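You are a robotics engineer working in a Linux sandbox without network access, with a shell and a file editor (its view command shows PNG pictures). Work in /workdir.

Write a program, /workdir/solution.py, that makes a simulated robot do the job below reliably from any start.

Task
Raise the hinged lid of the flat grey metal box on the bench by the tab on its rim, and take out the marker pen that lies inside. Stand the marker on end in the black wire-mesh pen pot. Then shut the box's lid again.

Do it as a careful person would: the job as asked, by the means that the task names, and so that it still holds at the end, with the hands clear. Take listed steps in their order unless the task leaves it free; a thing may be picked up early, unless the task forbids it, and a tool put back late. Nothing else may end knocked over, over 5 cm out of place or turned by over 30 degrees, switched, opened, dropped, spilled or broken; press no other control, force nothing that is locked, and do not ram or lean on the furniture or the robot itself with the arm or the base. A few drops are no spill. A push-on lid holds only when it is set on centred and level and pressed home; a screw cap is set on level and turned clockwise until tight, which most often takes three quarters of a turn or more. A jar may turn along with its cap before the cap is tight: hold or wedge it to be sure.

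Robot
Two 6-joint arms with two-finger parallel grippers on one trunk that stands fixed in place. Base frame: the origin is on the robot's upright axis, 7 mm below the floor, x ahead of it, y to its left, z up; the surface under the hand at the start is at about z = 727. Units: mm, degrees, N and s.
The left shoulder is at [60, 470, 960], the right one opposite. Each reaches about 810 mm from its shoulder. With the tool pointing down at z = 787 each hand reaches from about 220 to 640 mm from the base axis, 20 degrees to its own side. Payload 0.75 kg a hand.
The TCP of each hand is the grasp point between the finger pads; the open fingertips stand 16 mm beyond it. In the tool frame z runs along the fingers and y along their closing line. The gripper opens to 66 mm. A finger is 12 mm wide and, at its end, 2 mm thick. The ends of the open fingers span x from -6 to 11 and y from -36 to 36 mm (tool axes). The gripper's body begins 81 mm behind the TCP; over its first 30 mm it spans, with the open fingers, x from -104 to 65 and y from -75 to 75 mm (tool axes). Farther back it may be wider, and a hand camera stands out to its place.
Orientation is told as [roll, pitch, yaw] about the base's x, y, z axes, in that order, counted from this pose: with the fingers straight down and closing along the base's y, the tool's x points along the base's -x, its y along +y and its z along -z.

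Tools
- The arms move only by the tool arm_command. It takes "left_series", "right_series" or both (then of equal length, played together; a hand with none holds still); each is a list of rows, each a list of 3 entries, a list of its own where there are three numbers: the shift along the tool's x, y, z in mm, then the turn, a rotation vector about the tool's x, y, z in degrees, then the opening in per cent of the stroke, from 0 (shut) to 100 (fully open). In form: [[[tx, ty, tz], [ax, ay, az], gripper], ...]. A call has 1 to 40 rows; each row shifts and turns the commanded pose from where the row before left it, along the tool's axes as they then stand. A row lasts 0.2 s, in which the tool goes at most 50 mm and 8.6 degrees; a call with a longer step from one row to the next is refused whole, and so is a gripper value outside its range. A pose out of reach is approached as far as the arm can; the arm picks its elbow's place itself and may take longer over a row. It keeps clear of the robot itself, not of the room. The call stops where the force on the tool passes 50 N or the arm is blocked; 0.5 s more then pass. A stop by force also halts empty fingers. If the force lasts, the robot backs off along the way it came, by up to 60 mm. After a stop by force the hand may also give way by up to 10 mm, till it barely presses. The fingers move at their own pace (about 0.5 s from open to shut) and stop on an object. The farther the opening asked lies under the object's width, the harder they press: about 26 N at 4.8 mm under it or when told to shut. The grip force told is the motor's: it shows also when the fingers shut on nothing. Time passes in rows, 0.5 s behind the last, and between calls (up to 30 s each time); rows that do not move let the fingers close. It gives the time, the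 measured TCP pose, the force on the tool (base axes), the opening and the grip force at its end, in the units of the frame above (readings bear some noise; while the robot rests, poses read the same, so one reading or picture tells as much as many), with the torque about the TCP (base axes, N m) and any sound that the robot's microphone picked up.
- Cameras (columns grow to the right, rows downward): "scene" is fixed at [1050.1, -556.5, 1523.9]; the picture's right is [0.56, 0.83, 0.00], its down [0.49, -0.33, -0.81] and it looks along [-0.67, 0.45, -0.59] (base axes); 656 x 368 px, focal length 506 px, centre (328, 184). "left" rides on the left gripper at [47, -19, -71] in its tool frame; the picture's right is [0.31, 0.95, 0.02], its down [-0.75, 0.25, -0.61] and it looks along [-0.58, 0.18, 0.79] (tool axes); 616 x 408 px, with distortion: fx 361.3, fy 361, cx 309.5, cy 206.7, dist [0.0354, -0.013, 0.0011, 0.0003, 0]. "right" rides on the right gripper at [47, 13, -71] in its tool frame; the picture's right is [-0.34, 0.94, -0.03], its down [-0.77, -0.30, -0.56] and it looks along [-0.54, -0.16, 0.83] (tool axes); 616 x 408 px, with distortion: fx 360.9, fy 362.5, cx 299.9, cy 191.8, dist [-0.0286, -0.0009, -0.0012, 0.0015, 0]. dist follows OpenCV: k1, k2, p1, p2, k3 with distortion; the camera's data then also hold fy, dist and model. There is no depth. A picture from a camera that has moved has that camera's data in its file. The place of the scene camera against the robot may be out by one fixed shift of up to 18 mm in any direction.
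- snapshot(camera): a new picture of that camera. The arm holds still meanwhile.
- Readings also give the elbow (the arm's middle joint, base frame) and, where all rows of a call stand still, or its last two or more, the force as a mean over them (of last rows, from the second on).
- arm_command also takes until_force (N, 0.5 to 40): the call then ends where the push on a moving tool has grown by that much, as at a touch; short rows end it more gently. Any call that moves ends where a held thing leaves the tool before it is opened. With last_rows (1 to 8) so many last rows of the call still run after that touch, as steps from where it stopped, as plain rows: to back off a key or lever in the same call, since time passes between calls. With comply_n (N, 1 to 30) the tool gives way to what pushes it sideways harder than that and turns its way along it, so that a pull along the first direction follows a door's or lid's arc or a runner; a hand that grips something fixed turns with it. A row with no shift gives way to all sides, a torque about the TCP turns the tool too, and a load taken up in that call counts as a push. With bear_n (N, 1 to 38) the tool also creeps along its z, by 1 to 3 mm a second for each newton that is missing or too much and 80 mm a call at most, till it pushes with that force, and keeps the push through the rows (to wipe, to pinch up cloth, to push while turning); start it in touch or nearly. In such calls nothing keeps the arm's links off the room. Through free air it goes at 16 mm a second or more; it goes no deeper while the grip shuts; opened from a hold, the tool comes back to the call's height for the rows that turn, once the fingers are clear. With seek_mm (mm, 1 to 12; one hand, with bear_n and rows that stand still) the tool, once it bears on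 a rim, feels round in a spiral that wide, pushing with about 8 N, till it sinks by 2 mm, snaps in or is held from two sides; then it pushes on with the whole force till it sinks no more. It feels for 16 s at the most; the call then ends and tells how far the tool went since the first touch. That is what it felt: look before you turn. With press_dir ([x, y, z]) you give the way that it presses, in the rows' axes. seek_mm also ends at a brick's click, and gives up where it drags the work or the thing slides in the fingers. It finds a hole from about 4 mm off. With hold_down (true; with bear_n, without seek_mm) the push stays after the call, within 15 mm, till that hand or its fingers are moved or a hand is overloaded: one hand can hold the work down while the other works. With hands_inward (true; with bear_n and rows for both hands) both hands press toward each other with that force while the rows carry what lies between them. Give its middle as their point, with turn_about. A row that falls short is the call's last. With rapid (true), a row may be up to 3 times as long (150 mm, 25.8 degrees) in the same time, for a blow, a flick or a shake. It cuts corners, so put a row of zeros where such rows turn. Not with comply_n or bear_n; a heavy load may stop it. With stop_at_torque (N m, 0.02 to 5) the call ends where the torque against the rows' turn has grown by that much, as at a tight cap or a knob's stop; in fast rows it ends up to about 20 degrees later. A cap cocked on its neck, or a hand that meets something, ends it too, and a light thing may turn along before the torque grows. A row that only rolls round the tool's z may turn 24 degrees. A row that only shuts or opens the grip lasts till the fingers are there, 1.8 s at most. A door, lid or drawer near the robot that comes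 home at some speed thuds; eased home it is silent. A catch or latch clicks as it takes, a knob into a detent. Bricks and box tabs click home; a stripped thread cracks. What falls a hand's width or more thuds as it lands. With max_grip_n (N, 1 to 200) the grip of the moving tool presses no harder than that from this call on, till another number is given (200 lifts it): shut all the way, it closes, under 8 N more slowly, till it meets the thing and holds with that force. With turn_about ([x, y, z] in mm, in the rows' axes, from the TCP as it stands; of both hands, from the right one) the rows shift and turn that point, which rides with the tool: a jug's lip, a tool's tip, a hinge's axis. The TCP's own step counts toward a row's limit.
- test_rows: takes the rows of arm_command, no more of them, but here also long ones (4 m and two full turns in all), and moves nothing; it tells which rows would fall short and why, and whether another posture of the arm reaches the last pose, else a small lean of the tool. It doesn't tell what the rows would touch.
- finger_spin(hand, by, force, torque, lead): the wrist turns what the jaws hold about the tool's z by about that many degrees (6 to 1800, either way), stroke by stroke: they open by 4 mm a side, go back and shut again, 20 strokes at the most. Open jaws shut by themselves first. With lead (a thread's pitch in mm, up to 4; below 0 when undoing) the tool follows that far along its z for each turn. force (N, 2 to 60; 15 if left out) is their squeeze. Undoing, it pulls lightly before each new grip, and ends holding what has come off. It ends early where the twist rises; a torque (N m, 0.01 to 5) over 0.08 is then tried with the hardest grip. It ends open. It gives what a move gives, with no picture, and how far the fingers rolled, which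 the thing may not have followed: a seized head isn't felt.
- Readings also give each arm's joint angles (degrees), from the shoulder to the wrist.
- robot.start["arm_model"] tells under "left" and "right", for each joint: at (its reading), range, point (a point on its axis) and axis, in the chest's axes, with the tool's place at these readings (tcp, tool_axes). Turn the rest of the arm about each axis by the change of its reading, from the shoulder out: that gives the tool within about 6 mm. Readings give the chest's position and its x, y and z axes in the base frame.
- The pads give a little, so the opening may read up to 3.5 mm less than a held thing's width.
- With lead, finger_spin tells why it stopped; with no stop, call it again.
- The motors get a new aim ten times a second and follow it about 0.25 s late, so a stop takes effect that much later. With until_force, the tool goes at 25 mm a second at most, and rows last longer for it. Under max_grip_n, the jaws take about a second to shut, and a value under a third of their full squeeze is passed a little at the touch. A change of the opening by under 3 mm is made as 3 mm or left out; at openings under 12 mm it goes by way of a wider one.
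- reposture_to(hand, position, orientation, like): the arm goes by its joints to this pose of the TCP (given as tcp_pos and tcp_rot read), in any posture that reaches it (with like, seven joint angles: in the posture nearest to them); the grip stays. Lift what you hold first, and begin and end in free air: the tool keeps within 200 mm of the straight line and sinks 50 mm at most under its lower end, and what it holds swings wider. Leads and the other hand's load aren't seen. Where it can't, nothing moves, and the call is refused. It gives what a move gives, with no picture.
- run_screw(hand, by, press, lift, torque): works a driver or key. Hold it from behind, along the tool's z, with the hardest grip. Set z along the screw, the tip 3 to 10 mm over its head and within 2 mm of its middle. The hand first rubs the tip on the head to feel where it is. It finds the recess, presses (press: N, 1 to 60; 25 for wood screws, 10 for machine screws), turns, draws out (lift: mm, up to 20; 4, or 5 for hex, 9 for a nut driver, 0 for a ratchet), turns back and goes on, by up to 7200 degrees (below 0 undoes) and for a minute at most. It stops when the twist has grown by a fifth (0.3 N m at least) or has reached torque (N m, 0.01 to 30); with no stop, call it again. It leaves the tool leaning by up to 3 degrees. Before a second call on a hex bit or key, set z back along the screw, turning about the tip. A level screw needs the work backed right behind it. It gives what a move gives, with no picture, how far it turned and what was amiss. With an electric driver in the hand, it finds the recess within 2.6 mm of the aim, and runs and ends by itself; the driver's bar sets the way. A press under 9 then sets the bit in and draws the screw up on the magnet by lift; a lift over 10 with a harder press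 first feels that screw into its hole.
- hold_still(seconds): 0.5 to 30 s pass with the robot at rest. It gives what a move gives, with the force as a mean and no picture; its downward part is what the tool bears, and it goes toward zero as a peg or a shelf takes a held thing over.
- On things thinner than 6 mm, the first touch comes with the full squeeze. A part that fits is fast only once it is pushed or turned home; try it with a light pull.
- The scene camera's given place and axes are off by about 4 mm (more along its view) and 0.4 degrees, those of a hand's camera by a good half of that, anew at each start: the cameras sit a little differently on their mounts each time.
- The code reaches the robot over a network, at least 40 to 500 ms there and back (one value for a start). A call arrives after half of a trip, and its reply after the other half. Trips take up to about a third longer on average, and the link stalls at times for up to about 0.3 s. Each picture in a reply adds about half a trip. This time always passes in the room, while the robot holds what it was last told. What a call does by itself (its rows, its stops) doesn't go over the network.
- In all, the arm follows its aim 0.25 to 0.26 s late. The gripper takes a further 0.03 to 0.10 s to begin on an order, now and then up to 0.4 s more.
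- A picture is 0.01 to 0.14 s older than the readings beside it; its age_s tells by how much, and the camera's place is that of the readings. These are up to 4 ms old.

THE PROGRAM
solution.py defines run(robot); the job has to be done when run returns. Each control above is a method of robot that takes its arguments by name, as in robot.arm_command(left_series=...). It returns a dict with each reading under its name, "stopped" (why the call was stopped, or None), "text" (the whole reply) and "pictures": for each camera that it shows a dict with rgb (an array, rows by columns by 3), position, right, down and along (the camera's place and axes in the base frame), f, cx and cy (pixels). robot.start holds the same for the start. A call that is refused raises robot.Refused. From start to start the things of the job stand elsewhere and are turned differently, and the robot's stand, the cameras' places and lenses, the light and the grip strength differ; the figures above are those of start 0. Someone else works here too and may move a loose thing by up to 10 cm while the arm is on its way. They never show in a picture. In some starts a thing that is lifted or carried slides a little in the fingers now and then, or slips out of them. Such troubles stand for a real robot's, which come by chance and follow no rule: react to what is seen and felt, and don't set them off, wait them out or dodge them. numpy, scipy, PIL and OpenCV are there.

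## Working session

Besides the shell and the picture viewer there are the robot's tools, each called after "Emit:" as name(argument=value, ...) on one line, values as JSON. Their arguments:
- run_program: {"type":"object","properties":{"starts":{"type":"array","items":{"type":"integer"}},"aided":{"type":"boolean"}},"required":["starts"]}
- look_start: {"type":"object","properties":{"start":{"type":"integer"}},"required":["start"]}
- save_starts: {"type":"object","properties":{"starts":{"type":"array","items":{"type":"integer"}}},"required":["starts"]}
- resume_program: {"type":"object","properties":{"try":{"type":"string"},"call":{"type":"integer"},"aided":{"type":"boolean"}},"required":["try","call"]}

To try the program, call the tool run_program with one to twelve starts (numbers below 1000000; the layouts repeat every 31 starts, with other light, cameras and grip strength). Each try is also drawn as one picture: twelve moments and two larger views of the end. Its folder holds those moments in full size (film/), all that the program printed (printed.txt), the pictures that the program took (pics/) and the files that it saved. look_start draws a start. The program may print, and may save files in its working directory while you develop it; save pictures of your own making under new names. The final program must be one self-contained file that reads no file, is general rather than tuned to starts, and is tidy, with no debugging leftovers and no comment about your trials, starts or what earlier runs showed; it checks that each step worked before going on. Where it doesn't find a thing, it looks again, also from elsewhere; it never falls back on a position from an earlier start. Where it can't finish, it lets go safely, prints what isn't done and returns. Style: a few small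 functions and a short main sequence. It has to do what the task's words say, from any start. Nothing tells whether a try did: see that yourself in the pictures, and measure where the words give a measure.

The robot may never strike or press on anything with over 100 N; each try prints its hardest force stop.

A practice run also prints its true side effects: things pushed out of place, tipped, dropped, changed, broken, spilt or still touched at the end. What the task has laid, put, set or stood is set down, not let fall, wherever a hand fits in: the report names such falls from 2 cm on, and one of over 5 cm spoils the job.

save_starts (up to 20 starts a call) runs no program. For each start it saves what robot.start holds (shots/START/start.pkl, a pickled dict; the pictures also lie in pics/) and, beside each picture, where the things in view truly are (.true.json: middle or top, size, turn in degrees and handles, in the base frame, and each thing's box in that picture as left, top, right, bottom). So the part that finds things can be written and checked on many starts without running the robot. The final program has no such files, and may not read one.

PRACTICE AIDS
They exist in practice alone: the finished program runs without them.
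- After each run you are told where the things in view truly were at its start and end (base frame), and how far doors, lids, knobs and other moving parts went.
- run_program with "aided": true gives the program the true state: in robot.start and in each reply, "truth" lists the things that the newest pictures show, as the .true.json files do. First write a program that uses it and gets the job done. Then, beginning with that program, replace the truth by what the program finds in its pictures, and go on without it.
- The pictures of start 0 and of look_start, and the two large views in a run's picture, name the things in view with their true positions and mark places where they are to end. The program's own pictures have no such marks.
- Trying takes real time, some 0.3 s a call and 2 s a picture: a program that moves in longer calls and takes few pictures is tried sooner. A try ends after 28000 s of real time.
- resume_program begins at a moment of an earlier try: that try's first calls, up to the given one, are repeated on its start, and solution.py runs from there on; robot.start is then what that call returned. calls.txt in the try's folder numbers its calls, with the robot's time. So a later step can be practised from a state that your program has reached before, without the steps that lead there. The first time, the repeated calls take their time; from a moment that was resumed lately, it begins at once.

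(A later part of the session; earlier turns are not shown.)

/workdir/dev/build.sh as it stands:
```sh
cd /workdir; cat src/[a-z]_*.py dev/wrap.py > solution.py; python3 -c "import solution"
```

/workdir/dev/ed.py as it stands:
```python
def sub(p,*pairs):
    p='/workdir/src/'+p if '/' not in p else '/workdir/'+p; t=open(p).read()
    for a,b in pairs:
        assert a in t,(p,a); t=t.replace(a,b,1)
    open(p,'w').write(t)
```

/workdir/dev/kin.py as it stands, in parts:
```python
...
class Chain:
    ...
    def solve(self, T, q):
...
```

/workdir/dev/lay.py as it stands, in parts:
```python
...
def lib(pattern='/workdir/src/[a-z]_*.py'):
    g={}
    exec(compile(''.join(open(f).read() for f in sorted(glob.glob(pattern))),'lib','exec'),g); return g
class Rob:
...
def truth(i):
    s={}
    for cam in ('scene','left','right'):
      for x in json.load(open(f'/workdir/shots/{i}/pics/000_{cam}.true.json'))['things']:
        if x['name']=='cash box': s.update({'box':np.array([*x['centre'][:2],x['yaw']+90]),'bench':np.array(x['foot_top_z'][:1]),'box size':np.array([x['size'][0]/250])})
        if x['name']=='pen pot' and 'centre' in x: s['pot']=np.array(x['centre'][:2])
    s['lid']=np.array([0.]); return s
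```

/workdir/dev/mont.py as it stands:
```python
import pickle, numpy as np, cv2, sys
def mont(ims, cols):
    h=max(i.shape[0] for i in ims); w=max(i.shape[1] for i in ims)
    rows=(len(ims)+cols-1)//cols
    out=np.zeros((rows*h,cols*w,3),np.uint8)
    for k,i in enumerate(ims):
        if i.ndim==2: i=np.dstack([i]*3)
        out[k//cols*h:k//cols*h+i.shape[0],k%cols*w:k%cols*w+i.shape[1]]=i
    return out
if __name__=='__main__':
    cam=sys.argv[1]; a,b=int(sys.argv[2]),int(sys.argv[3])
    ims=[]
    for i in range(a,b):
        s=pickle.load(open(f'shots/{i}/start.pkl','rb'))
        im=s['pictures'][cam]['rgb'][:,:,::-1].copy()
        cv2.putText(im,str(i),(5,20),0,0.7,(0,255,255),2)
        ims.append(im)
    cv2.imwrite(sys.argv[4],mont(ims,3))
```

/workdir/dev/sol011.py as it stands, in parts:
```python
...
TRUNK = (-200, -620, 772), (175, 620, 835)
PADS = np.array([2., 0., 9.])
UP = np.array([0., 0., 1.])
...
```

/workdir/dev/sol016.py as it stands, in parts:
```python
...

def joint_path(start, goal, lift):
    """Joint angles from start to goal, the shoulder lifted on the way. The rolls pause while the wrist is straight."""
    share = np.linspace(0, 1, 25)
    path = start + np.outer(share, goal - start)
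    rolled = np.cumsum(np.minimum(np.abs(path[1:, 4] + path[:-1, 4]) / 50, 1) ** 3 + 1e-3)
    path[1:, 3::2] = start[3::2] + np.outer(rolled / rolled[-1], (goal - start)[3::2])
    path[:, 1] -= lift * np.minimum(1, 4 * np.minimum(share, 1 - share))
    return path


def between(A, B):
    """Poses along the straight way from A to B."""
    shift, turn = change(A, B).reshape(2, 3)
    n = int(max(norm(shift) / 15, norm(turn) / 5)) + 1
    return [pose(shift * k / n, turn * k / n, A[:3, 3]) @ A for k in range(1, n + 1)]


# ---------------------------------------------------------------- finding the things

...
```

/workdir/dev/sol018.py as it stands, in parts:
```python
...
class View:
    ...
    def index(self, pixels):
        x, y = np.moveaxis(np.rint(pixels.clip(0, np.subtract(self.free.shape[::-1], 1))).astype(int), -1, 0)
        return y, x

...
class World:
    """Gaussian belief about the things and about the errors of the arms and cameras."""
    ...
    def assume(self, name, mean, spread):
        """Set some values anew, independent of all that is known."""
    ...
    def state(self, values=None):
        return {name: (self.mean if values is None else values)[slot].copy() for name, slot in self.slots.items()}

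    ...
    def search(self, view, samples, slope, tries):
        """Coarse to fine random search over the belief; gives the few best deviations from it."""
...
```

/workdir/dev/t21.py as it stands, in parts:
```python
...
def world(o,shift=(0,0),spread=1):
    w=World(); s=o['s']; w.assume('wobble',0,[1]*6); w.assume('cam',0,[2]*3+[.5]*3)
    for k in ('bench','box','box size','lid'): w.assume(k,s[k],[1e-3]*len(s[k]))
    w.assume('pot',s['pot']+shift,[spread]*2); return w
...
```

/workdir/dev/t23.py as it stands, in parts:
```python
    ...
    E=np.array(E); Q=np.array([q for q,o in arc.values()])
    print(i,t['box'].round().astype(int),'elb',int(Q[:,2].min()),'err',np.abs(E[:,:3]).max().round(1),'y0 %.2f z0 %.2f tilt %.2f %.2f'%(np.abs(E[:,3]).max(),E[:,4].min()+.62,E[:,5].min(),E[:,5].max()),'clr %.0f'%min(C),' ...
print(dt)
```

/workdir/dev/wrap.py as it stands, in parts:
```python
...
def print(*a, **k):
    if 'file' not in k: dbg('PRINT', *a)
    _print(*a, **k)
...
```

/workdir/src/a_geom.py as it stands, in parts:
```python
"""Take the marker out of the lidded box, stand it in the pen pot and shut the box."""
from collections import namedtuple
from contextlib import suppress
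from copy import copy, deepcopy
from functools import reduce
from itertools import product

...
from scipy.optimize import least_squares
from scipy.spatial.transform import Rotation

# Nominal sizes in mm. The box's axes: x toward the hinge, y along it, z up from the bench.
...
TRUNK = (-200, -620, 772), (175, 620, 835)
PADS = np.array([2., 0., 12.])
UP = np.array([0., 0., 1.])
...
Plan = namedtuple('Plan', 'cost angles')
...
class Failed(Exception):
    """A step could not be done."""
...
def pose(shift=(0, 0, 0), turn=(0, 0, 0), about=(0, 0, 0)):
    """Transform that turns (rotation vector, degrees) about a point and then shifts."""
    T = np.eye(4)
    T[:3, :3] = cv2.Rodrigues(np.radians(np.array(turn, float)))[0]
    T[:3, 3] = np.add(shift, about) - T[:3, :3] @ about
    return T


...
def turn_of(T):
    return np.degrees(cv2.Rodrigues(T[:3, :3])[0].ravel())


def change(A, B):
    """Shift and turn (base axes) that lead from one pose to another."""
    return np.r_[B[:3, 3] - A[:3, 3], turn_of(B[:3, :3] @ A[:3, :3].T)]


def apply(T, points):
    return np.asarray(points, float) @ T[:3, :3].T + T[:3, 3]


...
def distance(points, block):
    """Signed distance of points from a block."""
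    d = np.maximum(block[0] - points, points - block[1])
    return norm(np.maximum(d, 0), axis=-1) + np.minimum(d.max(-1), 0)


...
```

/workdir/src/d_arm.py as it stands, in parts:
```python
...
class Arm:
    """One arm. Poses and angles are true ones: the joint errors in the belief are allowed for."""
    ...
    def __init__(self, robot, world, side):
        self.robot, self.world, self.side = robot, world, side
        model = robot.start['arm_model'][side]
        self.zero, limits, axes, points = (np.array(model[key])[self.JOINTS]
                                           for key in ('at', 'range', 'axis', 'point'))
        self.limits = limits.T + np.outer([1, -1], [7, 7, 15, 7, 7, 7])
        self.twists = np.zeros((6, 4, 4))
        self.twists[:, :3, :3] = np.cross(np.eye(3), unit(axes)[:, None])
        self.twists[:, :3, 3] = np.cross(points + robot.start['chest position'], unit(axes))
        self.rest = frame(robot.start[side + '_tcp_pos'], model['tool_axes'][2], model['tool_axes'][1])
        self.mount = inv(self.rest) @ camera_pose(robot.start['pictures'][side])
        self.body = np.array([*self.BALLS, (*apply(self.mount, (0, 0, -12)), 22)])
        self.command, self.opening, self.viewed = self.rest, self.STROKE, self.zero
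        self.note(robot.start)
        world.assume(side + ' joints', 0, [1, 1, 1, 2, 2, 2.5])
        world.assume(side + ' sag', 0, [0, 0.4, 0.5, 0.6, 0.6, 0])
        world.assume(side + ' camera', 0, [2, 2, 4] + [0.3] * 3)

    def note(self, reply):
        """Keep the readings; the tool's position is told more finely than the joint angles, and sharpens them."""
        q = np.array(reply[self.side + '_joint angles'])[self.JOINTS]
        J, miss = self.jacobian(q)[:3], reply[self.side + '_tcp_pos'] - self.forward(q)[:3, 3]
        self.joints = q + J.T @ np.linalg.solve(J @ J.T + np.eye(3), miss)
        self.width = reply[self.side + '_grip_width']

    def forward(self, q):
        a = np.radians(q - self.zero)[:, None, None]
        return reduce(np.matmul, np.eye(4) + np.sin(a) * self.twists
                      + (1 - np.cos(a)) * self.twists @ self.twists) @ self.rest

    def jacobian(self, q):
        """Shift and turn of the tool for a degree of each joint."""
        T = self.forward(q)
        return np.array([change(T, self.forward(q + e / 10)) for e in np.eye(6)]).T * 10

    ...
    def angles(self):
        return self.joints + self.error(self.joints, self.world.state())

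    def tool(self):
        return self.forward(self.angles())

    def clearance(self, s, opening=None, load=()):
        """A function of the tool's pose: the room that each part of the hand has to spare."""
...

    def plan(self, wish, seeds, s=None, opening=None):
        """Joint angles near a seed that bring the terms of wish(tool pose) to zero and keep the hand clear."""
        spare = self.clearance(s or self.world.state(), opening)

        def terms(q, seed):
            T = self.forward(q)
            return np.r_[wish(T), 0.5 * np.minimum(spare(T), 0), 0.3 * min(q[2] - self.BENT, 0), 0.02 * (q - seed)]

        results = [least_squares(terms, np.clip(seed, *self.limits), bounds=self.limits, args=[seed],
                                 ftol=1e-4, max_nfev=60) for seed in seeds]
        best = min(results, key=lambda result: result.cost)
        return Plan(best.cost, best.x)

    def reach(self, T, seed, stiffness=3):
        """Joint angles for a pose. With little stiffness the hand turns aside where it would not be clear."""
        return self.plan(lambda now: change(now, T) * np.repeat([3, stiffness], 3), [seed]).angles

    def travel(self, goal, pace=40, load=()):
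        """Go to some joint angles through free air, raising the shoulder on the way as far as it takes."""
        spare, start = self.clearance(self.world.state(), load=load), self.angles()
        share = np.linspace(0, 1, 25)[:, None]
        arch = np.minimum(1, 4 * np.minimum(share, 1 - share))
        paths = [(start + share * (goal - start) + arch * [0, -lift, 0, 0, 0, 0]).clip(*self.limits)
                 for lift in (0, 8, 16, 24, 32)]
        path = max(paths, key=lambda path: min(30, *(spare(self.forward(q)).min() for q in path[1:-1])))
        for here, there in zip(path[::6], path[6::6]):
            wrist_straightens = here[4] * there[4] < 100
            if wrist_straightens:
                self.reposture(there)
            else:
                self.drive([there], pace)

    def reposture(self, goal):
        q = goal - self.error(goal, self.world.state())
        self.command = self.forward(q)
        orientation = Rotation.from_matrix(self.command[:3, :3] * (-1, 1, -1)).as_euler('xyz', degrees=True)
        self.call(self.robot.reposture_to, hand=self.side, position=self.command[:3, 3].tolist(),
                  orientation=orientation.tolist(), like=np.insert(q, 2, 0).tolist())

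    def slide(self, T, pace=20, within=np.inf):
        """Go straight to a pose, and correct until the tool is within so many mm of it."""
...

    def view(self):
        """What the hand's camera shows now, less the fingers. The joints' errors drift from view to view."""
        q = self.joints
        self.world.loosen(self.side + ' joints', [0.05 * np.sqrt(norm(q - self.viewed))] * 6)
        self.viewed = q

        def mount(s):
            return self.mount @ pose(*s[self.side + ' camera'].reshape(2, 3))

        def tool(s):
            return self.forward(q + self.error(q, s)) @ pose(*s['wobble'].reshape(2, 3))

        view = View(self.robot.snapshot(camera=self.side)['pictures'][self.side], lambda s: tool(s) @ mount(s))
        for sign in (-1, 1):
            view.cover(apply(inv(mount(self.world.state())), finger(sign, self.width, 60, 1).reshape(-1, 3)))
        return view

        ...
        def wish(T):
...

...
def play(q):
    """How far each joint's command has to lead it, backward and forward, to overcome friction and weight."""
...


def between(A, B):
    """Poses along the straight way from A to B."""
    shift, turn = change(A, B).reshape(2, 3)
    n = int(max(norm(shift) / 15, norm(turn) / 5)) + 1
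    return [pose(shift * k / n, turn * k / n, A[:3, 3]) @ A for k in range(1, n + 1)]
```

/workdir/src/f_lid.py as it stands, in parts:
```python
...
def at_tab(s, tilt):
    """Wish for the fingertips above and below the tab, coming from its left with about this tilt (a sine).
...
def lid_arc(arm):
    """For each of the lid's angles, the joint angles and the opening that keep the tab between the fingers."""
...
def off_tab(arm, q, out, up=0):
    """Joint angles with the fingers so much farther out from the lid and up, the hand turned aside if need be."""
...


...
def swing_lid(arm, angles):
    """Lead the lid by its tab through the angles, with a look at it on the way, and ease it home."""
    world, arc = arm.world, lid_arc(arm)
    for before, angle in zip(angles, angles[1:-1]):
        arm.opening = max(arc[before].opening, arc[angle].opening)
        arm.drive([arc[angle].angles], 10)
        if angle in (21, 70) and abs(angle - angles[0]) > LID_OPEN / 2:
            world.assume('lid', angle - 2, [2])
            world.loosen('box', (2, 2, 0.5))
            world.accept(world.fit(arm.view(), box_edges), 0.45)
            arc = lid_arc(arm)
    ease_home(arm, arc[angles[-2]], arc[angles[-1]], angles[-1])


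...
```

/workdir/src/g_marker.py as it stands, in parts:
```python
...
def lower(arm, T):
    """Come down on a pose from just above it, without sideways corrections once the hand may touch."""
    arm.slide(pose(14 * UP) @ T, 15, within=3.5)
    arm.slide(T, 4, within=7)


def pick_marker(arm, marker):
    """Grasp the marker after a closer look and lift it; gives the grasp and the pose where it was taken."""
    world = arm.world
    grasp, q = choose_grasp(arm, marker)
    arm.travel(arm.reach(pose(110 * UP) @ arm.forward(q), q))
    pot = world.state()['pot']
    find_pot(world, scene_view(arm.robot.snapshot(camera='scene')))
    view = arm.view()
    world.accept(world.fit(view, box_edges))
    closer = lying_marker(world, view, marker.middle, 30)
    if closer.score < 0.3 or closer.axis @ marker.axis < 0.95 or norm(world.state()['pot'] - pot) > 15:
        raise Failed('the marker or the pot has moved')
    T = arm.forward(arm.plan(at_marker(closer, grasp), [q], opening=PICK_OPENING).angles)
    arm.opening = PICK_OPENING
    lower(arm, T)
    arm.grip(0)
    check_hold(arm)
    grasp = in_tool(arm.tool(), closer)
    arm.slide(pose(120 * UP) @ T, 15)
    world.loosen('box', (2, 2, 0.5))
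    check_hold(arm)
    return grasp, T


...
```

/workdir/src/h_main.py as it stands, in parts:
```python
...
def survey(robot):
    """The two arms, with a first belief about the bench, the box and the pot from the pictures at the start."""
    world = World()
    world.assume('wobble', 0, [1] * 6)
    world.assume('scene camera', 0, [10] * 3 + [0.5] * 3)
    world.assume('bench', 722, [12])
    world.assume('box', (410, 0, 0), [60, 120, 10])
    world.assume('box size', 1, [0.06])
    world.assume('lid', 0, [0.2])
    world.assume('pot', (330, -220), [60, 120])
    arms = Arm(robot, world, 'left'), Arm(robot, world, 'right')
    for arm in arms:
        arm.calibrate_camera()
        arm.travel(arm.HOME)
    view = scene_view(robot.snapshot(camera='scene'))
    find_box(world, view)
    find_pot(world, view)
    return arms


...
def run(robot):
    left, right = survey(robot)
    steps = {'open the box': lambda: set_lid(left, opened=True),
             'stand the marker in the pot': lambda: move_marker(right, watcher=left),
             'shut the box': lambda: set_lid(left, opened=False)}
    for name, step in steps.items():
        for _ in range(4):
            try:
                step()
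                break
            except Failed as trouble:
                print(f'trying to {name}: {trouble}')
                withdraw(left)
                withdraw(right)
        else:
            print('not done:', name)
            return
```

```bash
cd /workdir/dev && cat ed.py && python3 - <<'E'
from ed import sub
s=open('/workdir/src/d_arm.py').read()
a=s.index('    def plan(self'); b=s.index('    def view(self)')
new='''    def plan(self, wish, seeds, s=None, opening=None):
        """Joint angles near a seed that bring the terms of wish(tool pose) to zero and keep the hand clear.

        The robot guards its trunk by its own readings, so the hand has to be clear of it by those too.
        """
        s = s or self.world.state()
        spare, error = self.clearance(s, opening), self.error(seeds[0], s)

        def terms(q, seed):
            T = self.forward(q)
            guard = distance(apply(self.forward(q - error), self.body[:, :3]), TRUNK) - self.body[:, 3] + 4
            return np.r_[wish(T), 0.5 * np.minimum(spare(T), 0), 2 * np.minimum(guard, 0),
                         0.3 * min(q[2] - self.BENT, 0), 0.02 * (q - seed)]

        results = [least_squares(terms, np.clip(seed, *self.limits), bounds=self.limits, args=[seed],
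                                 ftol=1e-4, max_nfev=60) for seed in seeds]
        best = min(results, key=lambda result: result.cost)
        return Plan(best.cost, best.x)

    def reach(self, T, seed, stiffness=3):
        """Joint angles for a pose. With little stiffness the hand turns aside where it would not be clear."""
        return self.plan(lambda now: change(now, T) * np.repeat([3, stiffness], 3), [seed]).angles

    def travel(self, goal, pace=40, load=()):
        """Go to some joint angles through free air, raising the shoulder on the way as far as it takes."""
        spare = self.clearance(self.world.state(), load=load)
        for _ in range(3):
            paths = [joint_path(self.angles(), goal, lift).clip(*self.limits) for lift in (0, 8, 16, 24, 32)]
            path = max(paths, key=lambda path: min(30, *(spare(self.forward(q)).min() for q in path[1:-1])))
            arrived = self.drive(path[2::2], pace)
            resting = self.forward(self.joints + self.lead)
            if (norm(change(resting, self.command).reshape(2, 3), axis=1) > (12, 2)).any():
                self.command = resting
            if arrived:
                return
        raise Failed('the arm did not get there')

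    def slide(self, T, pace=20, within=np.inf):
        """Go straight to a pose, and correct until the tool is within so many mm of it."""
        for _ in range(3):
            path = [self.angles()]
            for step in between(self.tool(), T, 15, 5):
                path.append(self.reach(step, path[-1]))
            self.drive(path[1:], pace)
            miss = norm(change(self.tool(), T)[:3])
            if miss < within:
                return
        if miss > within + 12:
            raise Failed('the hand is held up')

    def drive(self, path, pace):
        """Go through joint angles at pace mm a row, leading each joint by its play against friction."""
        s, q, poses = self.world.state(), self.joints, [self.command]
        J = self.jacobian(q)
        lead = np.linalg.solve(J.T @ J + 0.01 * np.eye(6), J.T @ change(self.forward(q), self.command))
        lead = lead.clip(*(play(q) + np.outer([-1, 1], [0.2, 0.8, 0.5, 0.3, 0.3, 0.3])))
        for goal in path:
            goal = goal - self.error(goal, s)
            speeds = np.array([self.jacobian(p) @ (goal - q) for p in (q, goal)]).reshape(2, 2, 3)
            count = int(max(np.abs(goal - q).max() / 6, (norm(speeds, axis=2) / [pace, 6]).max())) + 1
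            for step in [(goal - q) / count] * count:
                q = q + step
                lead = (lead + 4 * step).clip(np.minimum(play(q)[0], lead), np.maximum(play(q)[1], lead))
                poses += between(poses[-1], self.forward(q + lead), 49, 8.4)
        self.lead = lead
        return self.send(poses[1:] + poses[-1:])

    def send(self, poses):
        """Command poses, one a row; tells whether all were played. Being stopped by force is a failure."""
        for first in range(0, len(poses), 40):
            trail = [self.command, *poses[first:first + 40]]
            steps = [inv(A) @ B for A, B in zip(trail, trail[1:])]
            rows = [[step[:3, 3].tolist(), turn_of(step).tolist(), 100 * self.opening / self.STROKE] for step in steps]
            reply = self.robot.arm_command(**{self.side + '_series': rows})
            self.note(reply)
            short = re.search(r'out of reach.*?row (\\d+)', reply['text'])
            self.command = self.forward(self.joints) if reply['stopped'] else trail[int(short[1]) if short else -1]
            if reply['stopped'] and 'left the tool' not in reply['stopped']:
                raise Failed(reply['stopped'])
            if reply['stopped'] or short:
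                return False
        return True

    def grip(self, opening):
        self.opening = min(opening, self.STROKE)
        self.send([self.command] * 3)

'''
s=s[:a]+new+s[b:]
a=s.index('def between(A, B)')
s=s[:a]+'''def joint_path(start, goal, lift):
    """Joint angles from start to goal, the shoulder lifted on the way. The rolls pause while the wrist is straight."""
    share = np.linspace(0, 1, 25)
    path = start + np.outer(share, goal - start)
    rolled = np.cumsum(np.minimum(np.abs(path[1:, 4] + path[:-1, 4]) / 50, 1) ** 3 + 1e-3)
    path[1:, 3::2] = start[3::2] + np.outer(rolled / rolled[-1], (goal - start)[3::2])
    path[:, 1] -= lift * np.minimum(1, 4 * np.minimum(share, 1 - share))
    return path


def between(A, B, mm, degrees):
    """Poses along the straight way from A to B, in steps no longer than that."""
    shift, turn = change(A, B).reshape(2, 3)
    n = int(max(norm(shift) / mm, norm(turn) / degrees)) + 1
    return [pose(shift * k / n, turn * k / n, A[:3, 3]) @ A for k in range(1, n + 1)]


'''
s=s.replace("self.command, self.opening, self.viewed = self.rest, self.STROKE, self.zero","self.command, self.lead, self.opening, self.viewed = self.rest, np.zeros(6), self.STROKE, self.zero")
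open('/workdir/src/d_arm.py','w').write(s)
sub('a_geom.py',("from scipy.spatial.transform import Rotation\n",""),("from collections","import re\nfrom collections"),("PADS = np.array([2., 0., 12.])","PADS = np.array([2., 0., 9.])"))
sub('f_lid.py',("arm.drive([arc[angle].angles], 10)","arm.drive([arc[angle].angles], 4 if angle == angles[-2] else 10)"))
sub('g_marker.py',("    arm.travel(arm.reach(pose(110 * UP) @ arm.forward(q), q))\n","    arm.travel(arm.reach(over_marker(arm, marker, q), q))\n"),
("def pick_marker(arm, marker):",'''def over_marker(arm, marker, q):
    """A pose above that for picking, shifted along the marker so that the camera has all of it in view."""
    above = pose(110 * UP) @ arm.forward(q)
    _, _, along, eye = (above @ arm.mount)[:3].T
    spot = eye + along * (marker.middle[2] - eye[2]) / along[2]
    return pose(0.7 * marker.axis * ((marker.middle - spot) @ marker.axis)) @ above


def pick_marker(arm, marker):'''),
("arm.slide(pose(14 * UP) @ T, 15, within=3.5)","arm.slide(pose(17 * UP) @ T, 15, within=3.5)"),
("arm.slide(T, 4, within=7)","arm.slide(T, 4, within=8)"),
("closer.score < 0.3","closer.score < 0.4"))
sub('h_main.py',("except Failed as trouble","except (Failed, robot.Refused) as trouble"))
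E
cat > t32.py <<'E'
# guard clearance at the tab poses with random joint errors; hover view coverage
from lay import *
__import__('cv2').setNumThreads(1)
globals().update(lib())
GB=np.array([(7,61,-92,17),(-7,61,-92,17),(7,-61,-92,17),(4,34,-51,28),(-2,-1,-127,23),(6,-2,-207,22),(58,-16,-84,11)],float)
rng=np.random.default_rng(int(sys.argv[1]))
for i in range(int(sys.argv[1]),31,2):
    t=truth(i)
    if t['box'][0]-97.6*t['box size'][0]>300: continue
    for rep in range(3):
        r=Rob(i); w=World()
        for k,v in t.items(): w.assume(k,v,[1e-3]*len(v))
        a=Arm(r,w,'left'); w.assume('left joints',rng.normal(size=6)*[1,1,1,2,2,2.5]*(rep>0),[1]*6); s=w.state(); arc=lid_arc(a); q,o=arc[0]; a.opening=min(o+18,66)
        G=[];miss=[]
        for out,up in ((20,70),(14,0),(0,0),(25,70)):
            qq=off_tab(a,q,out,up); T=a.forward(qq-a.error(qq,s)); G.append((distance(apply(T,GB[:,:3]),TRUNK)-GB[:,3]).min())
            miss.append(norm(change(a.forward(qq),a.forward(q))[3:]))
        E=np.array(at_tab(s,0)(a.forward(q)))/[5,2,3,40,15,6,25]
        print(i,t['box'].round().astype(int),E.round(2),'op %.0f'%o,'guard',np.round(G).astype(int),'turn',np.round(miss).astype(int),'clr %.0f'%a.clearance(s,o)(a.forward(q)).min())
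E
(python3 t32.py 0 > /tmp/a.txt & python3 t32.py 1 > /tmp/b.txt; wait; cat /tmp/a.txt /tmp/b.txt)
```

```text
def sub(p,*pairs):
    p='/workdir/src/'+p if '/' not in p else '/workdir/'+p; t=open(p).read()
    for a,b in pairs:
        assert a in t,(p,a); t=t.replace(a,b,1)
    open(p,'w').write(t)
4 [389  90   0] [ 0.01  0.02 -0.02 -0.01 -0.13  0.48  0.  ] op 29 guard [21  2  6 16] turn [ 0 10  0  0] clr -1
4 [389  90   0] [ 0.01  0.02 -0.02 -0.01 -0.13  0.48  0.  ] op 29 guard [25 13 17 20] turn [ 0 10  0  0] clr -1
4 [389  90   0] [ 0.03  0.01 -0.01 -0.   -0.27  0.37  0.  ] op 25 guard [19  3  2 14] turn [ 0 13  0  0] clr 2
10 [386  25   4] [ 0.02  0.   -0.01 -0.01 -0.21  0.47  0.  ] op 28 guard [17  4  4 12] turn [ 0 12  0  0] clr -2
10 [386  25   4] [ 0.02  0.   -0.01 -0.01 -0.21  0.47  0.  ] op 28 guard [20  9 11 15] turn [ 0 12  0  0] clr -2
10 [386  25   4] [ 0.05 -0.   -0.01 -0.02 -0.32  0.37  0.  ] op 25 guard [20  3  1 15] turn [ 0 13  0  0] clr -2
14 [383  45  -2] [ 0.01  0.02 -0.01 -0.   -0.2   0.52  0.  ] op 31 guard [26  6  7 21] turn [ 0 11  0  0] clr -1
14 [383  45  -2] [ 0.01  0.02 -0.01 -0.   -0.2   0.52  0.  ] op 31 guard [42 16 19 37] turn [ 0 11  0  0] clr -1
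14 [383  45  -2] [ 0.01  0.02 -0.01 -0.   -0.2   0.52  0.  ] op 31 guard [40 24 26 35] turn [ 0 11  0  0] clr -1
22 [368 146  10] [ 0.03  0.16 -0.16 -0.09 -0.41  0.68  0.13] op 44 guard [25 13 10 22] turn [0 8 0 0] clr -4
22 [368 146  10] [ 0.05 -0.11 -0.   -0.06 -0.38  0.6   0.05] op 36 guard [18 16  9 14] turn [ 0 12  0  0] clr -9
22 [368 146  10] [ 0.05 -0.11  0.   -0.05 -0.36  0.59  0.04] op 36 guard [28 32 24 26] turn [ 0 13  0  1] clr -10
1 [390  15   4] [ 0.02  0.   -0.01 -0.01 -0.17  0.48  0.  ] op 29 guard [22 10 11 17] turn [ 0 12  0  0] clr -2
1 [390  15   4] [ 0.02  0.   -0.01 -0.01 -0.2   0.46  0.  ] op 28 guard [25  9  9 20] turn [ 0 11  0  0] clr -0
1 [390  15   4] [ 0.03 -0.01 -0.01 -0.01 -0.28  0.38  0.  ] op 25 guard [26  9  9 21] turn [ 0 12  0  0] clr 0
3 [383   6   9] [ 0.01  0.03 -0.03 -0.01 -0.21  0.58  0.03] op 35 guard [13  3  7 11] turn [ 0 10  0  2] clr -1
3 [383   6   9] [ 0.05 -0.11 -0.01 -0.12 -0.45  0.59  0.04] op 36 guard [9 4 2 8] turn [ 0 12  0  2] clr -7
3 [383   6   9] [ 0.01  0.03 -0.03 -0.01 -0.21  0.58  0.03] op 35 guard [29 12 16 28] turn [ 0 10  0  2] clr -1
5 [382  95   8] [ 0.02  0.   -0.01 -0.01 -0.24  0.56  0.01] op 33 guard [17  7  9 12] turn [ 0 11  0  0] clr -1
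5 [382  95   8] [ 0.02  0.   -0.01 -0.   -0.24  0.55  0.  ] op 33 guard [15  6  7 10] turn [ 0 12  0  0] clr -1
5 [382  95   8] [ 0.02  0.   -0.01 -0.01 -0.24  0.56  0.01] op 33 guard [23 17 19 18] turn [ 0 11  0  0] clr -1
17 [357  27   1] [ 0.01  0.55 -0.26 -0.07 -0.5   0.61  0.06] op 37 guard [25 13  8 20] turn [ 0 12  0  0] clr -12
17 [357  27   1] [ 0.03 -0.01 -0.02 -0.13 -0.46  0.31  0.  ] op 24 guard [15 11  8 10] turn [ 0 15  0  0] clr -8
17 [357  27   1] [ 0.    0.55 -0.36 -0.17 -0.52  0.69  0.14] op 45 guard [18 15 12 14] turn [1 7 0 1] clr -7
25 [396 -25 -12] [ 0.    0.02 -0.02 -0.01 -0.05  0.35  0.  ] op 25 guard [25 11 11 23] turn [0 4 0 0] clr -1
25 [396 -25 -12] [ 0.    0.02 -0.02 -0.01 -0.05  0.35  0.  ] op 25 guard [21 12 13 19] turn [0 4 0 0] clr -1
25 [396 -25 -12] [ 0.    0.02 -0.02 -0.01 -0.05  0.35  0.  ] op 25 guard [30 14 15 28] turn [0 4 0 0] clr -1
27 [391  10  -7] [ 0.01  0.02 -0.02 -0.   -0.15  0.32  0.  ] op 24 guard [33  9 11 32] turn [0 5 0 0] clr -1
27 [391  10  -7] [-0.05  0.04 -0.01 -0.   -0.15  0.38  0.  ] op 25 guard [24  7  8 24] turn [ 0 10  0  0] clr 0
27 [391  10  -7] [ 0.01  0.02 -0.02 -0.   -0.15  0.32  0.  ] op 24 guard [38 13 16 33] turn [0 5 0 0] clr -1
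```

```bash
cd /workdir && sh dev/build.sh && cp solution.py dev/sol019.py
```

```text
(no output)
```

Emit:
run_program(starts=[8,10,11,12,0,1], aided=true)

```text
start 8: the program ran to its end; ended at 214 s after 90 calls; force stops 0; side effects: none; picture: runs/019_start8/film.png
truly, at the start (base frame, mm): cash box lid middle [426.0, 60.0, 790.0], turned to -0.0 degrees (shut 0.0, open 105.0); pen pot top [326.0, -153.0, 720.0], turned -138.0 degrees; cash box middle [430.0, 59.0, 742.0], turned -107.0 degrees; pen pot middle [326.0, -153.0, 765.0], turned -138.0 degrees; craft case lid middle [471.0, -364.0, 775.0], turned to -0.0 degrees (shut 0.0, open 112.0)
truly, at the end (base frame, mm): cash box lid middle [427.0, 59.0, 790.0], turned to -0.0 degrees (shut 0.0, open 105.0); marker pen middle [333.0, -150.0, 787.0], turned 97.0 degrees; orange carrying handle middle [480.0, -359.0, 786.0], turned to -0.0 degrees (shut 0.0, open 95.0); craft case lid middle [471.0, -364.0, 775.0], turned to -0.0 degrees (shut 0.0, open 112.0); orange clasp middle [421.0, -389.0, 759.0], turned to -0.0 degrees (shut 0.0, open 80.0)
truly, parts that move: cash box lid turns from 0 (shut) to 105 (open) degrees: -0 at the start, -0 to 105 on the way, -0 at the end; craft case lid turns from 0 (shut) to 112 (open) degrees: -0 at the start, -0 to -0 on the way, -0 at the end; orange clasp turns from 0 (shut) to 80 (open) degrees: -0 at the start, -0 to -0 on the way, -0 at the end; orange carrying handle turns from 0 (shut) to 95 (open) degrees: -0 at the start, -0 to -0 on the way, -0 at the end

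start 10: the program ran to its end; ended at 308 s after 119 calls; force stops 0; side effects: none; picture: runs/019_start10/film.png
truly, at the start (base frame, mm): cash box lid middle [382.0, 25.0, 804.0], turned to -0.0 degrees (shut 0.0, open 105.0); pen pot top [252.0, -333.0, 731.0], turned 60.0 degrees; cash box middle [386.0, 25.0, 755.0], turned -86.0 degrees; orange carrying handle middle [401.0, -424.0, 797.0], turned to -0.0 degrees (shut 0.0, open 95.0); craft case lid middle [396.0, -433.0, 786.0], turned to -0.0 degrees (shut 0.0, open 112.0); pen pot middle [252.0, -333.0, 776.0], turned 60.0 degrees; card trimming middle [529.0, -317.0, 729.0], turned 67.0 degrees; beige film offcut middle [518.0, -342.0, 727.0], its own corners [[510.0, -329.0, 727.0], [514.0, -358.0, 727.0], [527.0, -356.0, 727.0], [523.0, -327.0, 727.0]], 100% lying open; card trimming middle [548.0, -306.0, 729.0], turned 31.0 degrees; craft case middle [395.0, -435.0, 753.0], turned -30.0 degrees; pink film offcut middle [522.0, -374.0, 727.0], its own corners [[516.0, -366.0, 727.0], [518.0, -383.0, 727.0], [529.0, -381.0, 727.0], [526.0, -365.0, 727.0]], 100% lying open; card trimming middle [544.0, -342.0, 729.0], turned -19.0 degrees; card trimming middle [557.0, -329.0, 729.0], turned -51.0 degrees; green film offcut middle [558.0, -336.0, 728.0], its own corners [[540.0, -318.0, 728.0], [550.0, -359.0, 727.0], [576.0, -355.0, 730.0], [567.0, -312.0, 727.0]], 100% lying open; orange clasp middle [368.0, -481.0, 770.0], turned to -0.0 degrees (shut 0.0, open 80.0); cream film offcut middle [527.0, -395.0, 732.0], its own corners [[541.0, -396.0, 730.0], [520.0, -385.0, 732.0], [520.0, -390.0, 739.0], [539.0, -400.0, 737.0]], 86% lying open
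truly, at the end (base frame, mm): cash box lid middle [382.0, 25.0, 804.0], turned to -0.0 degrees (shut 0.0, open 105.0); marker pen middle [255.0, -330.0, 799.0], turned -19.0 degrees; pen pot top [252.0, -333.0, 731.0], turned 60.0 degrees; orange carrying handle middle [401.0, -424.0, 797.0], turned to -0.0 degrees (shut 0.0, open 95.0); craft case lid middle [396.0, -433.0, 786.0], turned to -0.0 degrees (shut 0.0, open 112.0); orange clasp middle [368.0, -481.0, 770.0], turned to -0.0 degrees (shut 0.0, open 80.0); pen pot middle [252.0, -333.0, 776.0], turned 60.0 degrees; craft case middle [395.0, -435.0, 753.0], turned -30.0 degrees
truly, parts that move: cash box lid turns from 0 (shut) to 105 (open) degrees: -0 at the start, -0 to 105 on the way, -0 at the end; orange carrying handle turns from 0 (shut) to 95 (open) degrees: -0 at the start, -0 to -0 on the way, -0 at the end; craft case lid turns from 0 (shut) to 112 (open) degrees: -0 at the start, -0 to -0 on the way, -0 at the end; orange clasp turns from 0 (shut) to 80 (open) degrees: -0 at the start, -0 to -0 on the way, -0 at the end
trying to stand the marker in the pot: the arm did not get there

start 11: the program ran to its end; ended at 506 s after 201 calls; force stops 0; side effects: none; picture: runs/019_start11/film.png
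truly, at the start (base frame, mm): cash box lid middle [410.0, -12.0, 795.0], turned to -0.0 degrees (shut 0.0, open 105.0); pen pot top [386.0, -222.0, 721.0], turned -93.0 degrees; pen pot middle [386.0, -222.0, 766.0], turned -93.0 degrees; orange carrying handle middle [456.0, -402.0, 788.0], turned to -0.0 degrees (shut 0.0, open 95.0); craft case lid middle [445.0, -401.0, 776.0], turned to -0.0 degrees (shut 0.0, open 112.0); orange clasp middle [390.0, -397.0, 760.0], turned to -0.0 degrees (shut 0.0, open 80.0); cash box middle [414.0, -12.0, 745.0], turned -97.0 degrees; craft case middle [443.0, -401.0, 743.0], turned -94.0 degrees; card trimming middle [528.0, -349.0, 719.0], turned 62.0 degrees; card trimming middle [547.0, -339.0, 720.0], turned 27.0 degrees; card trimming middle [540.0, -375.0, 719.0], turned -24.0 degrees; card trimming middle [555.0, -363.0, 720.0], turned -55.0 degrees; green film offcut middle [555.0, -370.0, 718.0], its own corners [[539.0, -350.0, 718.0], [545.0, -392.0, 717.0], [571.0, -390.0, 720.0], [565.0, -346.0, 717.0]], 100% lying open; card trimming middle [544.0, -390.0, 720.0], turned -20.0 degrees; coral blossom sprig middle [684.0, -102.0, 756.0], turned -20.0 degrees; lobed leaf sprig middle [731.0, -119.0, 792.0], turned -22.0 degrees
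truly, at the end (base frame, mm): cash box lid middle [539.0, -35.0, 858.0], turned to 105.0 degrees (shut 0.0, open 105.0); marker pen middle [394.0, -219.0, 789.0], turned 46.0 degrees; pen pot top [386.0, -222.0, 721.0], turned -93.0 degrees; orange carrying handle middle [456.0, -402.0, 788.0], turned to -0.0 degrees (shut 0.0, open 95.0); craft case lid middle [445.0, -401.0, 776.0], turned to -0.0 degrees (shut 0.0, open 112.0); craft case middle [443.0, -401.0, 743.0], turned -94.0 degrees; pen pot middle [386.0, -222.0, 766.0], turned -93.0 degrees
truly, parts that move: cash box lid turns from 0 (shut) to 105 (open) degrees: -0 at the start, -0 to 105 on the way, 105 at the end; orange carrying handle turns from 0 (shut) to 95 (open) degrees: -0 at the start, -0 to -0 on the way, -0 at the end; craft case lid turns from 0 (shut) to 112 (open) degrees: -0 at the start, -0 to -0 on the way, -0 at the end; orange clasp turns from 0 (shut) to 80 (open) degrees: -0 at the start, -0 to -0 on the way, -0 at the end
trying to stand the marker in the pot: the marker is not in the fingers
trying to shut the box: the lid did not come along
trying to shut the box: the lid did not come along
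trying to shut the box: the lid did not come along
trying to shut the box: the lid did not come along
not done: shut the box

start 12: the program ran to its end; ended at 231 s after 91 calls; force stops 0; side effects: none; picture: runs/019_start12/film.png
truly, at the start (base frame, mm): cash box lid middle [409.0, -26.0, 807.0], turned to -0.0 degrees (shut 0.0, open 105.0); pen pot top [318.0, -370.0, 732.0], turned 120.0 degrees; cash box middle [413.0, -25.0, 756.0], turned -81.0 degrees; pen pot middle [318.0, -370.0, 777.0], turned 120.0 degrees; orange clasp middle [371.0, -411.0, 771.0], turned to -0.0 degrees (shut 0.0, open 80.0); orange carrying handle middle [432.0, -436.0, 798.0], turned to -0.0 degrees (shut 0.0, open 95.0); craft case lid middle [422.0, -432.0, 787.0], turned to -0.0 degrees (shut 0.0, open 112.0); coral blossom sprig middle [683.0, -111.0, 766.0], turned -19.0 degrees
truly, at the end (base frame, mm): cash box lid middle [409.0, -26.0, 807.0], turned to -0.0 degrees (shut 0.0, open 105.0); marker pen middle [319.0, -368.0, 799.0], turned 32.0 degrees; pen pot top [318.0, -370.0, 732.0], turned 120.0 degrees; orange carrying handle middle [432.0, -436.0, 798.0], turned to -0.0 degrees (shut 0.0, open 95.0); craft case lid middle [422.0, -432.0, 787.0], turned to -0.0 degrees (shut 0.0, open 112.0); pen pot middle [318.0, -370.0, 777.0], turned 120.0 degrees; craft case middle [421.0, -431.0, 754.0], turned -112.0 degrees; cream film offcut middle [523.0, -438.0, 733.0], its own corners [[537.0, -440.0, 730.0], [517.0, -427.0, 733.0], [516.0, -432.0, 740.0], [535.0, -443.0, 738.0]], 86% lying open; beige film offcut middle [518.0, -384.0, 728.0], its own corners [[510.0, -370.0, 728.0], [512.0, -400.0, 728.0], [526.0, -399.0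, 728.0], [523.0, -369.0, 728.0]], 100% lying open
truly, parts that move: cash box lid turns from 0 (shut) to 105 (open) degrees: -0 at the start, -0 to 105 on the way, -0 at the end; orange clasp turns from 0 (shut) to 80 (open) degrees: -0 at the start, -0 to -0 on the way, -0 at the end; orange carrying handle turns from 0 (shut) to 95 (open) degrees: -0 at the start, -0 to -0 on the way, -0 at the end; craft case lid turns from 0 (shut) to 112 (open) degrees: -0 at the start, -0 to -0 on the way, -0 at the end

start 0: the program ran to its end; ended at 214 s after 92 calls; force stops 0; side effects: none; picture: runs/019_start0/film.png
truly, at the start (base frame, mm): cash box lid middle [415.0, 23.0, 800.0], turned to -0.0 degrees (shut 0.0, open 105.0); pen pot top [349.0, -207.0, 731.0], turned -8.0 degrees; cash box middle [419.0, 23.0, 753.0], turned -87.0 degrees; pen pot middle [349.0, -207.0, 776.0], turned -8.0 degrees; orange carrying handle middle [462.0, -368.0, 797.0], turned to -0.0 degrees (shut 0.0, open 95.0); craft case lid middle [453.0, -374.0, 786.0], turned to -0.0 degrees (shut 0.0, open 112.0); orange clasp middle [407.0, -405.0, 770.0], turned to -0.0 degrees (shut 0.0, open 80.0); craft case middle [452.0, -375.0, 753.0], turned -56.0 degrees; card trimming middle [583.0, -278.0, 729.0], turned 71.0 degrees; beige film offcut middle [573.0, -304.0, 727.0], its own corners [[564.0, -291.0, 727.0], [570.0, -320.0, 727.0], [583.0, -317.0, 727.0], [577.0, -288.0, 727.0]], 100% lying open; coral blossom sprig middle [699.0, -10.0, 765.0], turned -11.0 degrees; card trimming middle [600.0, -265.0, 729.0], turned 36.0 degrees; piece of cardboard middle [688.0, 228.0, 728.0], turned -89.0 degrees; white blossom sprig middle [719.0, 65.0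, 764.0], turned 57.0 degrees; pink film offcut middle [580.0, -335.0, 727.0], its own corners [[573.0, -328.0, 727.0], [576.0, -344.0, 727.0], [587.0, -342.0, 727.0], [583.0, -326.0, 727.0]], 100% lying open; card trimming middle [599.0, -302.0, 729.0], turned -15.0 degrees
truly, at the end (base frame, mm): cash box lid middle [416.0, 23.0, 800.0], turned to -0.0 degrees (shut 0.0, open 105.0); marker pen middle [347.0, -208.0, 793.0], turned 112.0 degrees; pen pot top [351.0, -212.0, 731.0], turned -7.0 degrees; orange carrying handle middle [462.0, -368.0, 797.0], turned to -0.0 degrees (shut 0.0, open 95.0); craft case lid middle [453.0, -374.0, 786.0], turned to -0.0 degrees (shut 0.0, open 112.0); orange clasp middle [407.0, -405.0, 770.0], turned to -0.0 degrees (shut 0.0, open 80.0); craft case middle [452.0, -375.0, 753.0], turned -56.0 degrees; pen pot middle [351.0, -212.0, 776.0], turned -7.0 degrees
truly, parts that move: cash box lid turns from 0 (shut) to 105 (open) degrees: -0 at the start, -0 to 105 on the way, -0 at the end; orange carrying handle turns from 0 (shut) to 95 (open) degrees: -0 at the start, -0 to -0 on the way, -0 at the end; craft case lid turns from 0 (shut) to 112 (open) degrees: -0 at the start, -0 to -0 on the way, -0 at the end; orange clasp turns from 0 (shut) to 80 (open) degrees: -0 at the start, -0 to -0 on the way, -0 at the end

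start 1: the program ran to its end; ended at 239 s after 92 calls; force stops 0; side effects: none; picture: runs/019_start1/film.png
truly, at the start (base frame, mm): cash box lid middle [386.0, 14.0, 802.0], turned to -0.0 degrees (shut 0.0, open 105.0); pen pot top [312.0, -215.0, 733.0], turned -123.0 degrees; cash box middle [390.0, 15.0, 755.0], turned -86.0 degrees; pen pot middle [312.0, -215.0, 778.0], turned -123.0 degrees; orange clasp middle [378.0, -388.0, 773.0], turned to -0.0 degrees (shut 0.0, open 80.0); orange carrying handle middle [431.0, -428.0, 800.0], turned to -0.0 degrees (shut 0.0, open 95.0); craft case lid middle [422.0, -422.0, 789.0], turned to -0.0 degrees (shut 0.0, open 112.0); piece of cardboard middle [748.0, 163.0, 731.0], turned -92.0 degrees; white blossom sprig middle [733.0, 5.0, 767.0], turned 51.0 degrees; coral blossom sprig middle [703.0, -66.0, 768.0], turned -18.0 degrees; craft case middle [421.0, -421.0, 755.0], turned -127.0 degrees
truly, at the end (base frame, mm): cash box lid middle [389.0, 12.0, 802.0], turned to -0.0 degrees (shut 0.0, open 105.0); marker pen middle [299.0, -207.0, 799.0], turned 150.0 degrees; pen pot top [311.0, -216.0, 733.0], turned -124.0 degrees; orange carrying handle middle [431.0, -428.0, 800.0], turned to -0.0 degrees (shut 0.0, open 95.0); craft case lid middle [422.0, -422.0, 789.0], turned to -0.0 degrees (shut 0.0, open 112.0); orange clasp middle [378.0, -388.0, 773.0], turned to -0.0 degrees (shut 0.0, open 80.0); craft case middle [421.0, -421.0, 755.0], turned -127.0 degrees; pen pot middle [311.0, -216.0, 778.0], turned -124.0 degrees
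truly, parts that move: cash box lid turns from 0 (shut) to 105 (open) degrees: -0 at the start, -0 to 105 on the way, -0 at the end; orange clasp turns from 0 (shut) to 80 (open) degrees: -0 at the start, -0 to -0 on the way, -0 at the end; orange carrying handle turns from 0 (shut) to 95 (open) degrees: -0 at the start, -0 to -0 on the way, -0 at the end; craft case lid turns from 0 (shut) to 112 (open) degrees: -0 at the start, -0 to -0 on the way, -0 at the end
```

```bash
cd /workdir && sh dev/brief.sh '019*'
```

```text
== 019_start0
B(-0,503,27) P[349,-207,776] b77 p85 b74 b79 b77 b71 B(70.1,504,27) M[420,23,740],-87,0 b74 c+2.7 r2-10 B(105,504,27) b78 p70 b64 #13L87 p84 b69 #16L76 M[343,-229,909],118,89 p71 #18H78 M[362,-225,799],80,86 P[351,-212,776] M[347,-208,793],112,94 p60 #20S78 b66 b70 b71 B(17.5,504,27) b63 c+0.4 r3-5 B(-0,504,27) b78
== 019_start1
B(-0,473,20) P[312,-215,778] b89 p82 b77 b87 b74 b75 B(70.1,476,19) M[393,13,742],-86,0 b75 c+3.9 r0-9 B(105,476,19) b73 p69 b64 #13L80 p83 b76 #16L70 M[318,-229,912],176,90 p67 #18H80 M[322,-220,801],-119,91 M[299,-207,799],150,83 P[311,-216,778] p56 #20S80 b66 b63 b71 B(16.4,476,19) b63 c-0.5 r3-5 B(-0,477,19) b75
== 019_start10
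B(-0,475,31) P[252,-333,776] b99 p81 b82 b83 b80 b73 B(69.7,475,31) M[386,25,740],-86,0 b65 c+1.4 r3-9 B(105,475,31) b78 p65 b67 #13L85 p79 b85 #16L74 <48 left left: row 23 (row 23: the arm would meet the other arm; short by 4.0 m> <49 left left: row 2 (row 2: the arm would meet the other arm; short by 3.0 mm > <50 left left: row 3 (row 3: the arm would meet the other arm; short by 3.0 mm > 
   the arm did not get there
  M[388,28,743],-85,37 M[388,28,741],-84,36 p64 b68 #19L87 p79 b83 #22L78 M[255,-343,912],88,86 p62 #24H85 M[254,-331,799],-101,91 M[255,-330,799],-19,90 p59 #26S78 b76 b80 b81 B(15,475,31) b69 c+4.3 r0-4 B(-0,475,31) b82
== 019_start11
B(-0,503,-23) P[386,-222,766] b68 p75 b71 b87 b86 b60 B(68.5,503,-23) M[414,-12,730],-97,0 b61 c+0.8 r4-9 B(105,503,-23) b72 p65 b76 #13L89 p36! b89 #16L85 
   the marker is not in the fingers
  M[364,-52,730],-102,18 p66 b76 #19L71 p53 b91 #22L77 B(105,494,-28) M[392,-215,908],81,81 p64 #24H69 M[394,-213,789],83,85 M[394,-219,789],46,90 p61 #26S65 b67 b65 b74 b38! r3-7 b71 
   the lid did not come along
  b74 b66 b73 b40! r3-9 b76 
   the lid did not come along
  b74 b64 b72 b38! r4-7 b77 
   the lid did not come along
  b75 b64 b71 b37! r3-9** b79 
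   the lid did not come along
  
   shut the box
 
== 019_start12
B(-0,504,-10) P[318,-370,777] b78 p50 b75 b80 b63 b76 B(70.7,504,-10) M[413,-25,741],-81,0 b75 c+7.5 r3-7 B(105,504,-10) b77 p55 b66 #13L84 p59 b60 #16L74 M[319,-369,921],-55,88 p62 #18H26 M[320,-370,799],-40,88 M[319,-368,799],32,90 p53 #20S67 b72 b74 b79 B(16.7,504,-10) b59 c-2.4 r3-7 B(-0,504,-10) b76
== 019_start8
B(-0,512,34) b86 p82 P[326,-153,765] b80 b88 b87 b65 B(68.7,512,33) M[430,58,729],-107,0 b67 c+0.8 r2-8 B(105,513,33) M[431,58,729],-107,0 b69 p67 b71 #13L83 p82 b65 #16L74 M[328,-154,906],139,88 p62 #18H79 M[330,-152,788],-155,91 M[333,-150,787],97,90 p59 #20S65 b70 b68 b73 B(16.8,513,33) b52 c-0.5 r4-8 B(-0,513,33) b82
```

```bash
cd /workdir && cat dev/sel.py; grep FIT runs/019_start11/dbg.txt | sed 's/, /,/g' | sed -n 14,32p; python3 dev/sel.py 019 11:27 11:28 11:29 11:30 8:22 8:23
```

```text
import sys,cv2
sys.path.insert(0,'/workdir/dev')
from mont import mont
L=[x.split(':') for x in sys.argv[2:]]
cv2.imwrite('/workdir/view/a.png',mont([cv2.imread(f'/workdir/runs/{sys.argv[1]}_start{s}/fit{int(n):03d}.jpg') for s,n in L],min(3,len(L))))
41 FIT 15 box 0.89 ok [723.4] [408.6,-17.4,-7.8] [1.029] [105.0]
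52 FIT 17 pot 0.66 ok (0.66/42 0.66/42) [376.0,-229.2]
54 FIT 18 box 0.76 ok (0.54/15 0.67/27 0.76/42 0.76/42) [723.7] [408.1,-17.4,-7.8] [1.029] [105.0]
56 FIT 20 pot 0.53 ok (0.53/27 0.53/27) [376.0,-229.1]
57 FIT 21 box 0.91 ok [723.6] [407.9,-17.7,-7.8] [1.029] [105.0]
67 FIT 23 pot 0.64 ok (0.64/40 0.64/39) [375.5,-228.8]
78 FIT 25 pot 0.61 ok (0.61/36 0.62/37) [374.9,-229.6]
81 FIT 27 box 0.67 ok (0.56/16 0.61/21 0.67/56 0.71/61) [723.2] [404.3,-17.5,-8.6] [1.031] [105.0]
83 FIT 28 box 0.65 ok [722.6] [405.3,-17.6,-8.7] [1.031] [105.0]
85 FIT 29 box 0.74 ok [722.6] [405.4,-17.8,-8.7] [1.031] [105.0]
99 FIT 30 box 0.38 REJ [722.8] [406.3,-16.7,-8.9] [1.031] [19.2]
107 FIT 31 box 0.71 ok (0.51/25 0.54/29 0.71/71 0.72/70) [722.6] [406.0,-18.8,-8.7] [1.03] [105.0]
111 FIT 32 box 0.74 ok (0.56/21 0.57/23 0.74/67 0.74/67) [722.4] [406.1,-19.5,-8.6] [1.03] [105.0]
113 FIT 33 box 0.66 ok [722.2] [406.7,-20.0,-8.6] [1.03] [105.0]
115 FIT 34 box 0.73 ok [722.3] [406.3,-19.6,-8.6] [1.03] [105.0]
129 FIT 35 box 0.40 REJ [722.4] [406.5,-19.1,-8.7] [1.03] [18.9]
137 FIT 36 box 0.76 ok (0.51/24 0.53/28 0.76/73 0.74/71) [722.3] [406.6,-20.2,-8.6] [1.03] [105.0]
141 FIT 37 box 0.74 ok (0.57/23 0.59/24 0.74/68 0.74/68) [722.1] [406.7,-20.9,-8.5] [1.03] [105.0]
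143 FIT 38 box 0.64 ok [722.0] [406.9,-21.2,-8.4] [1.03] [105.0]
```

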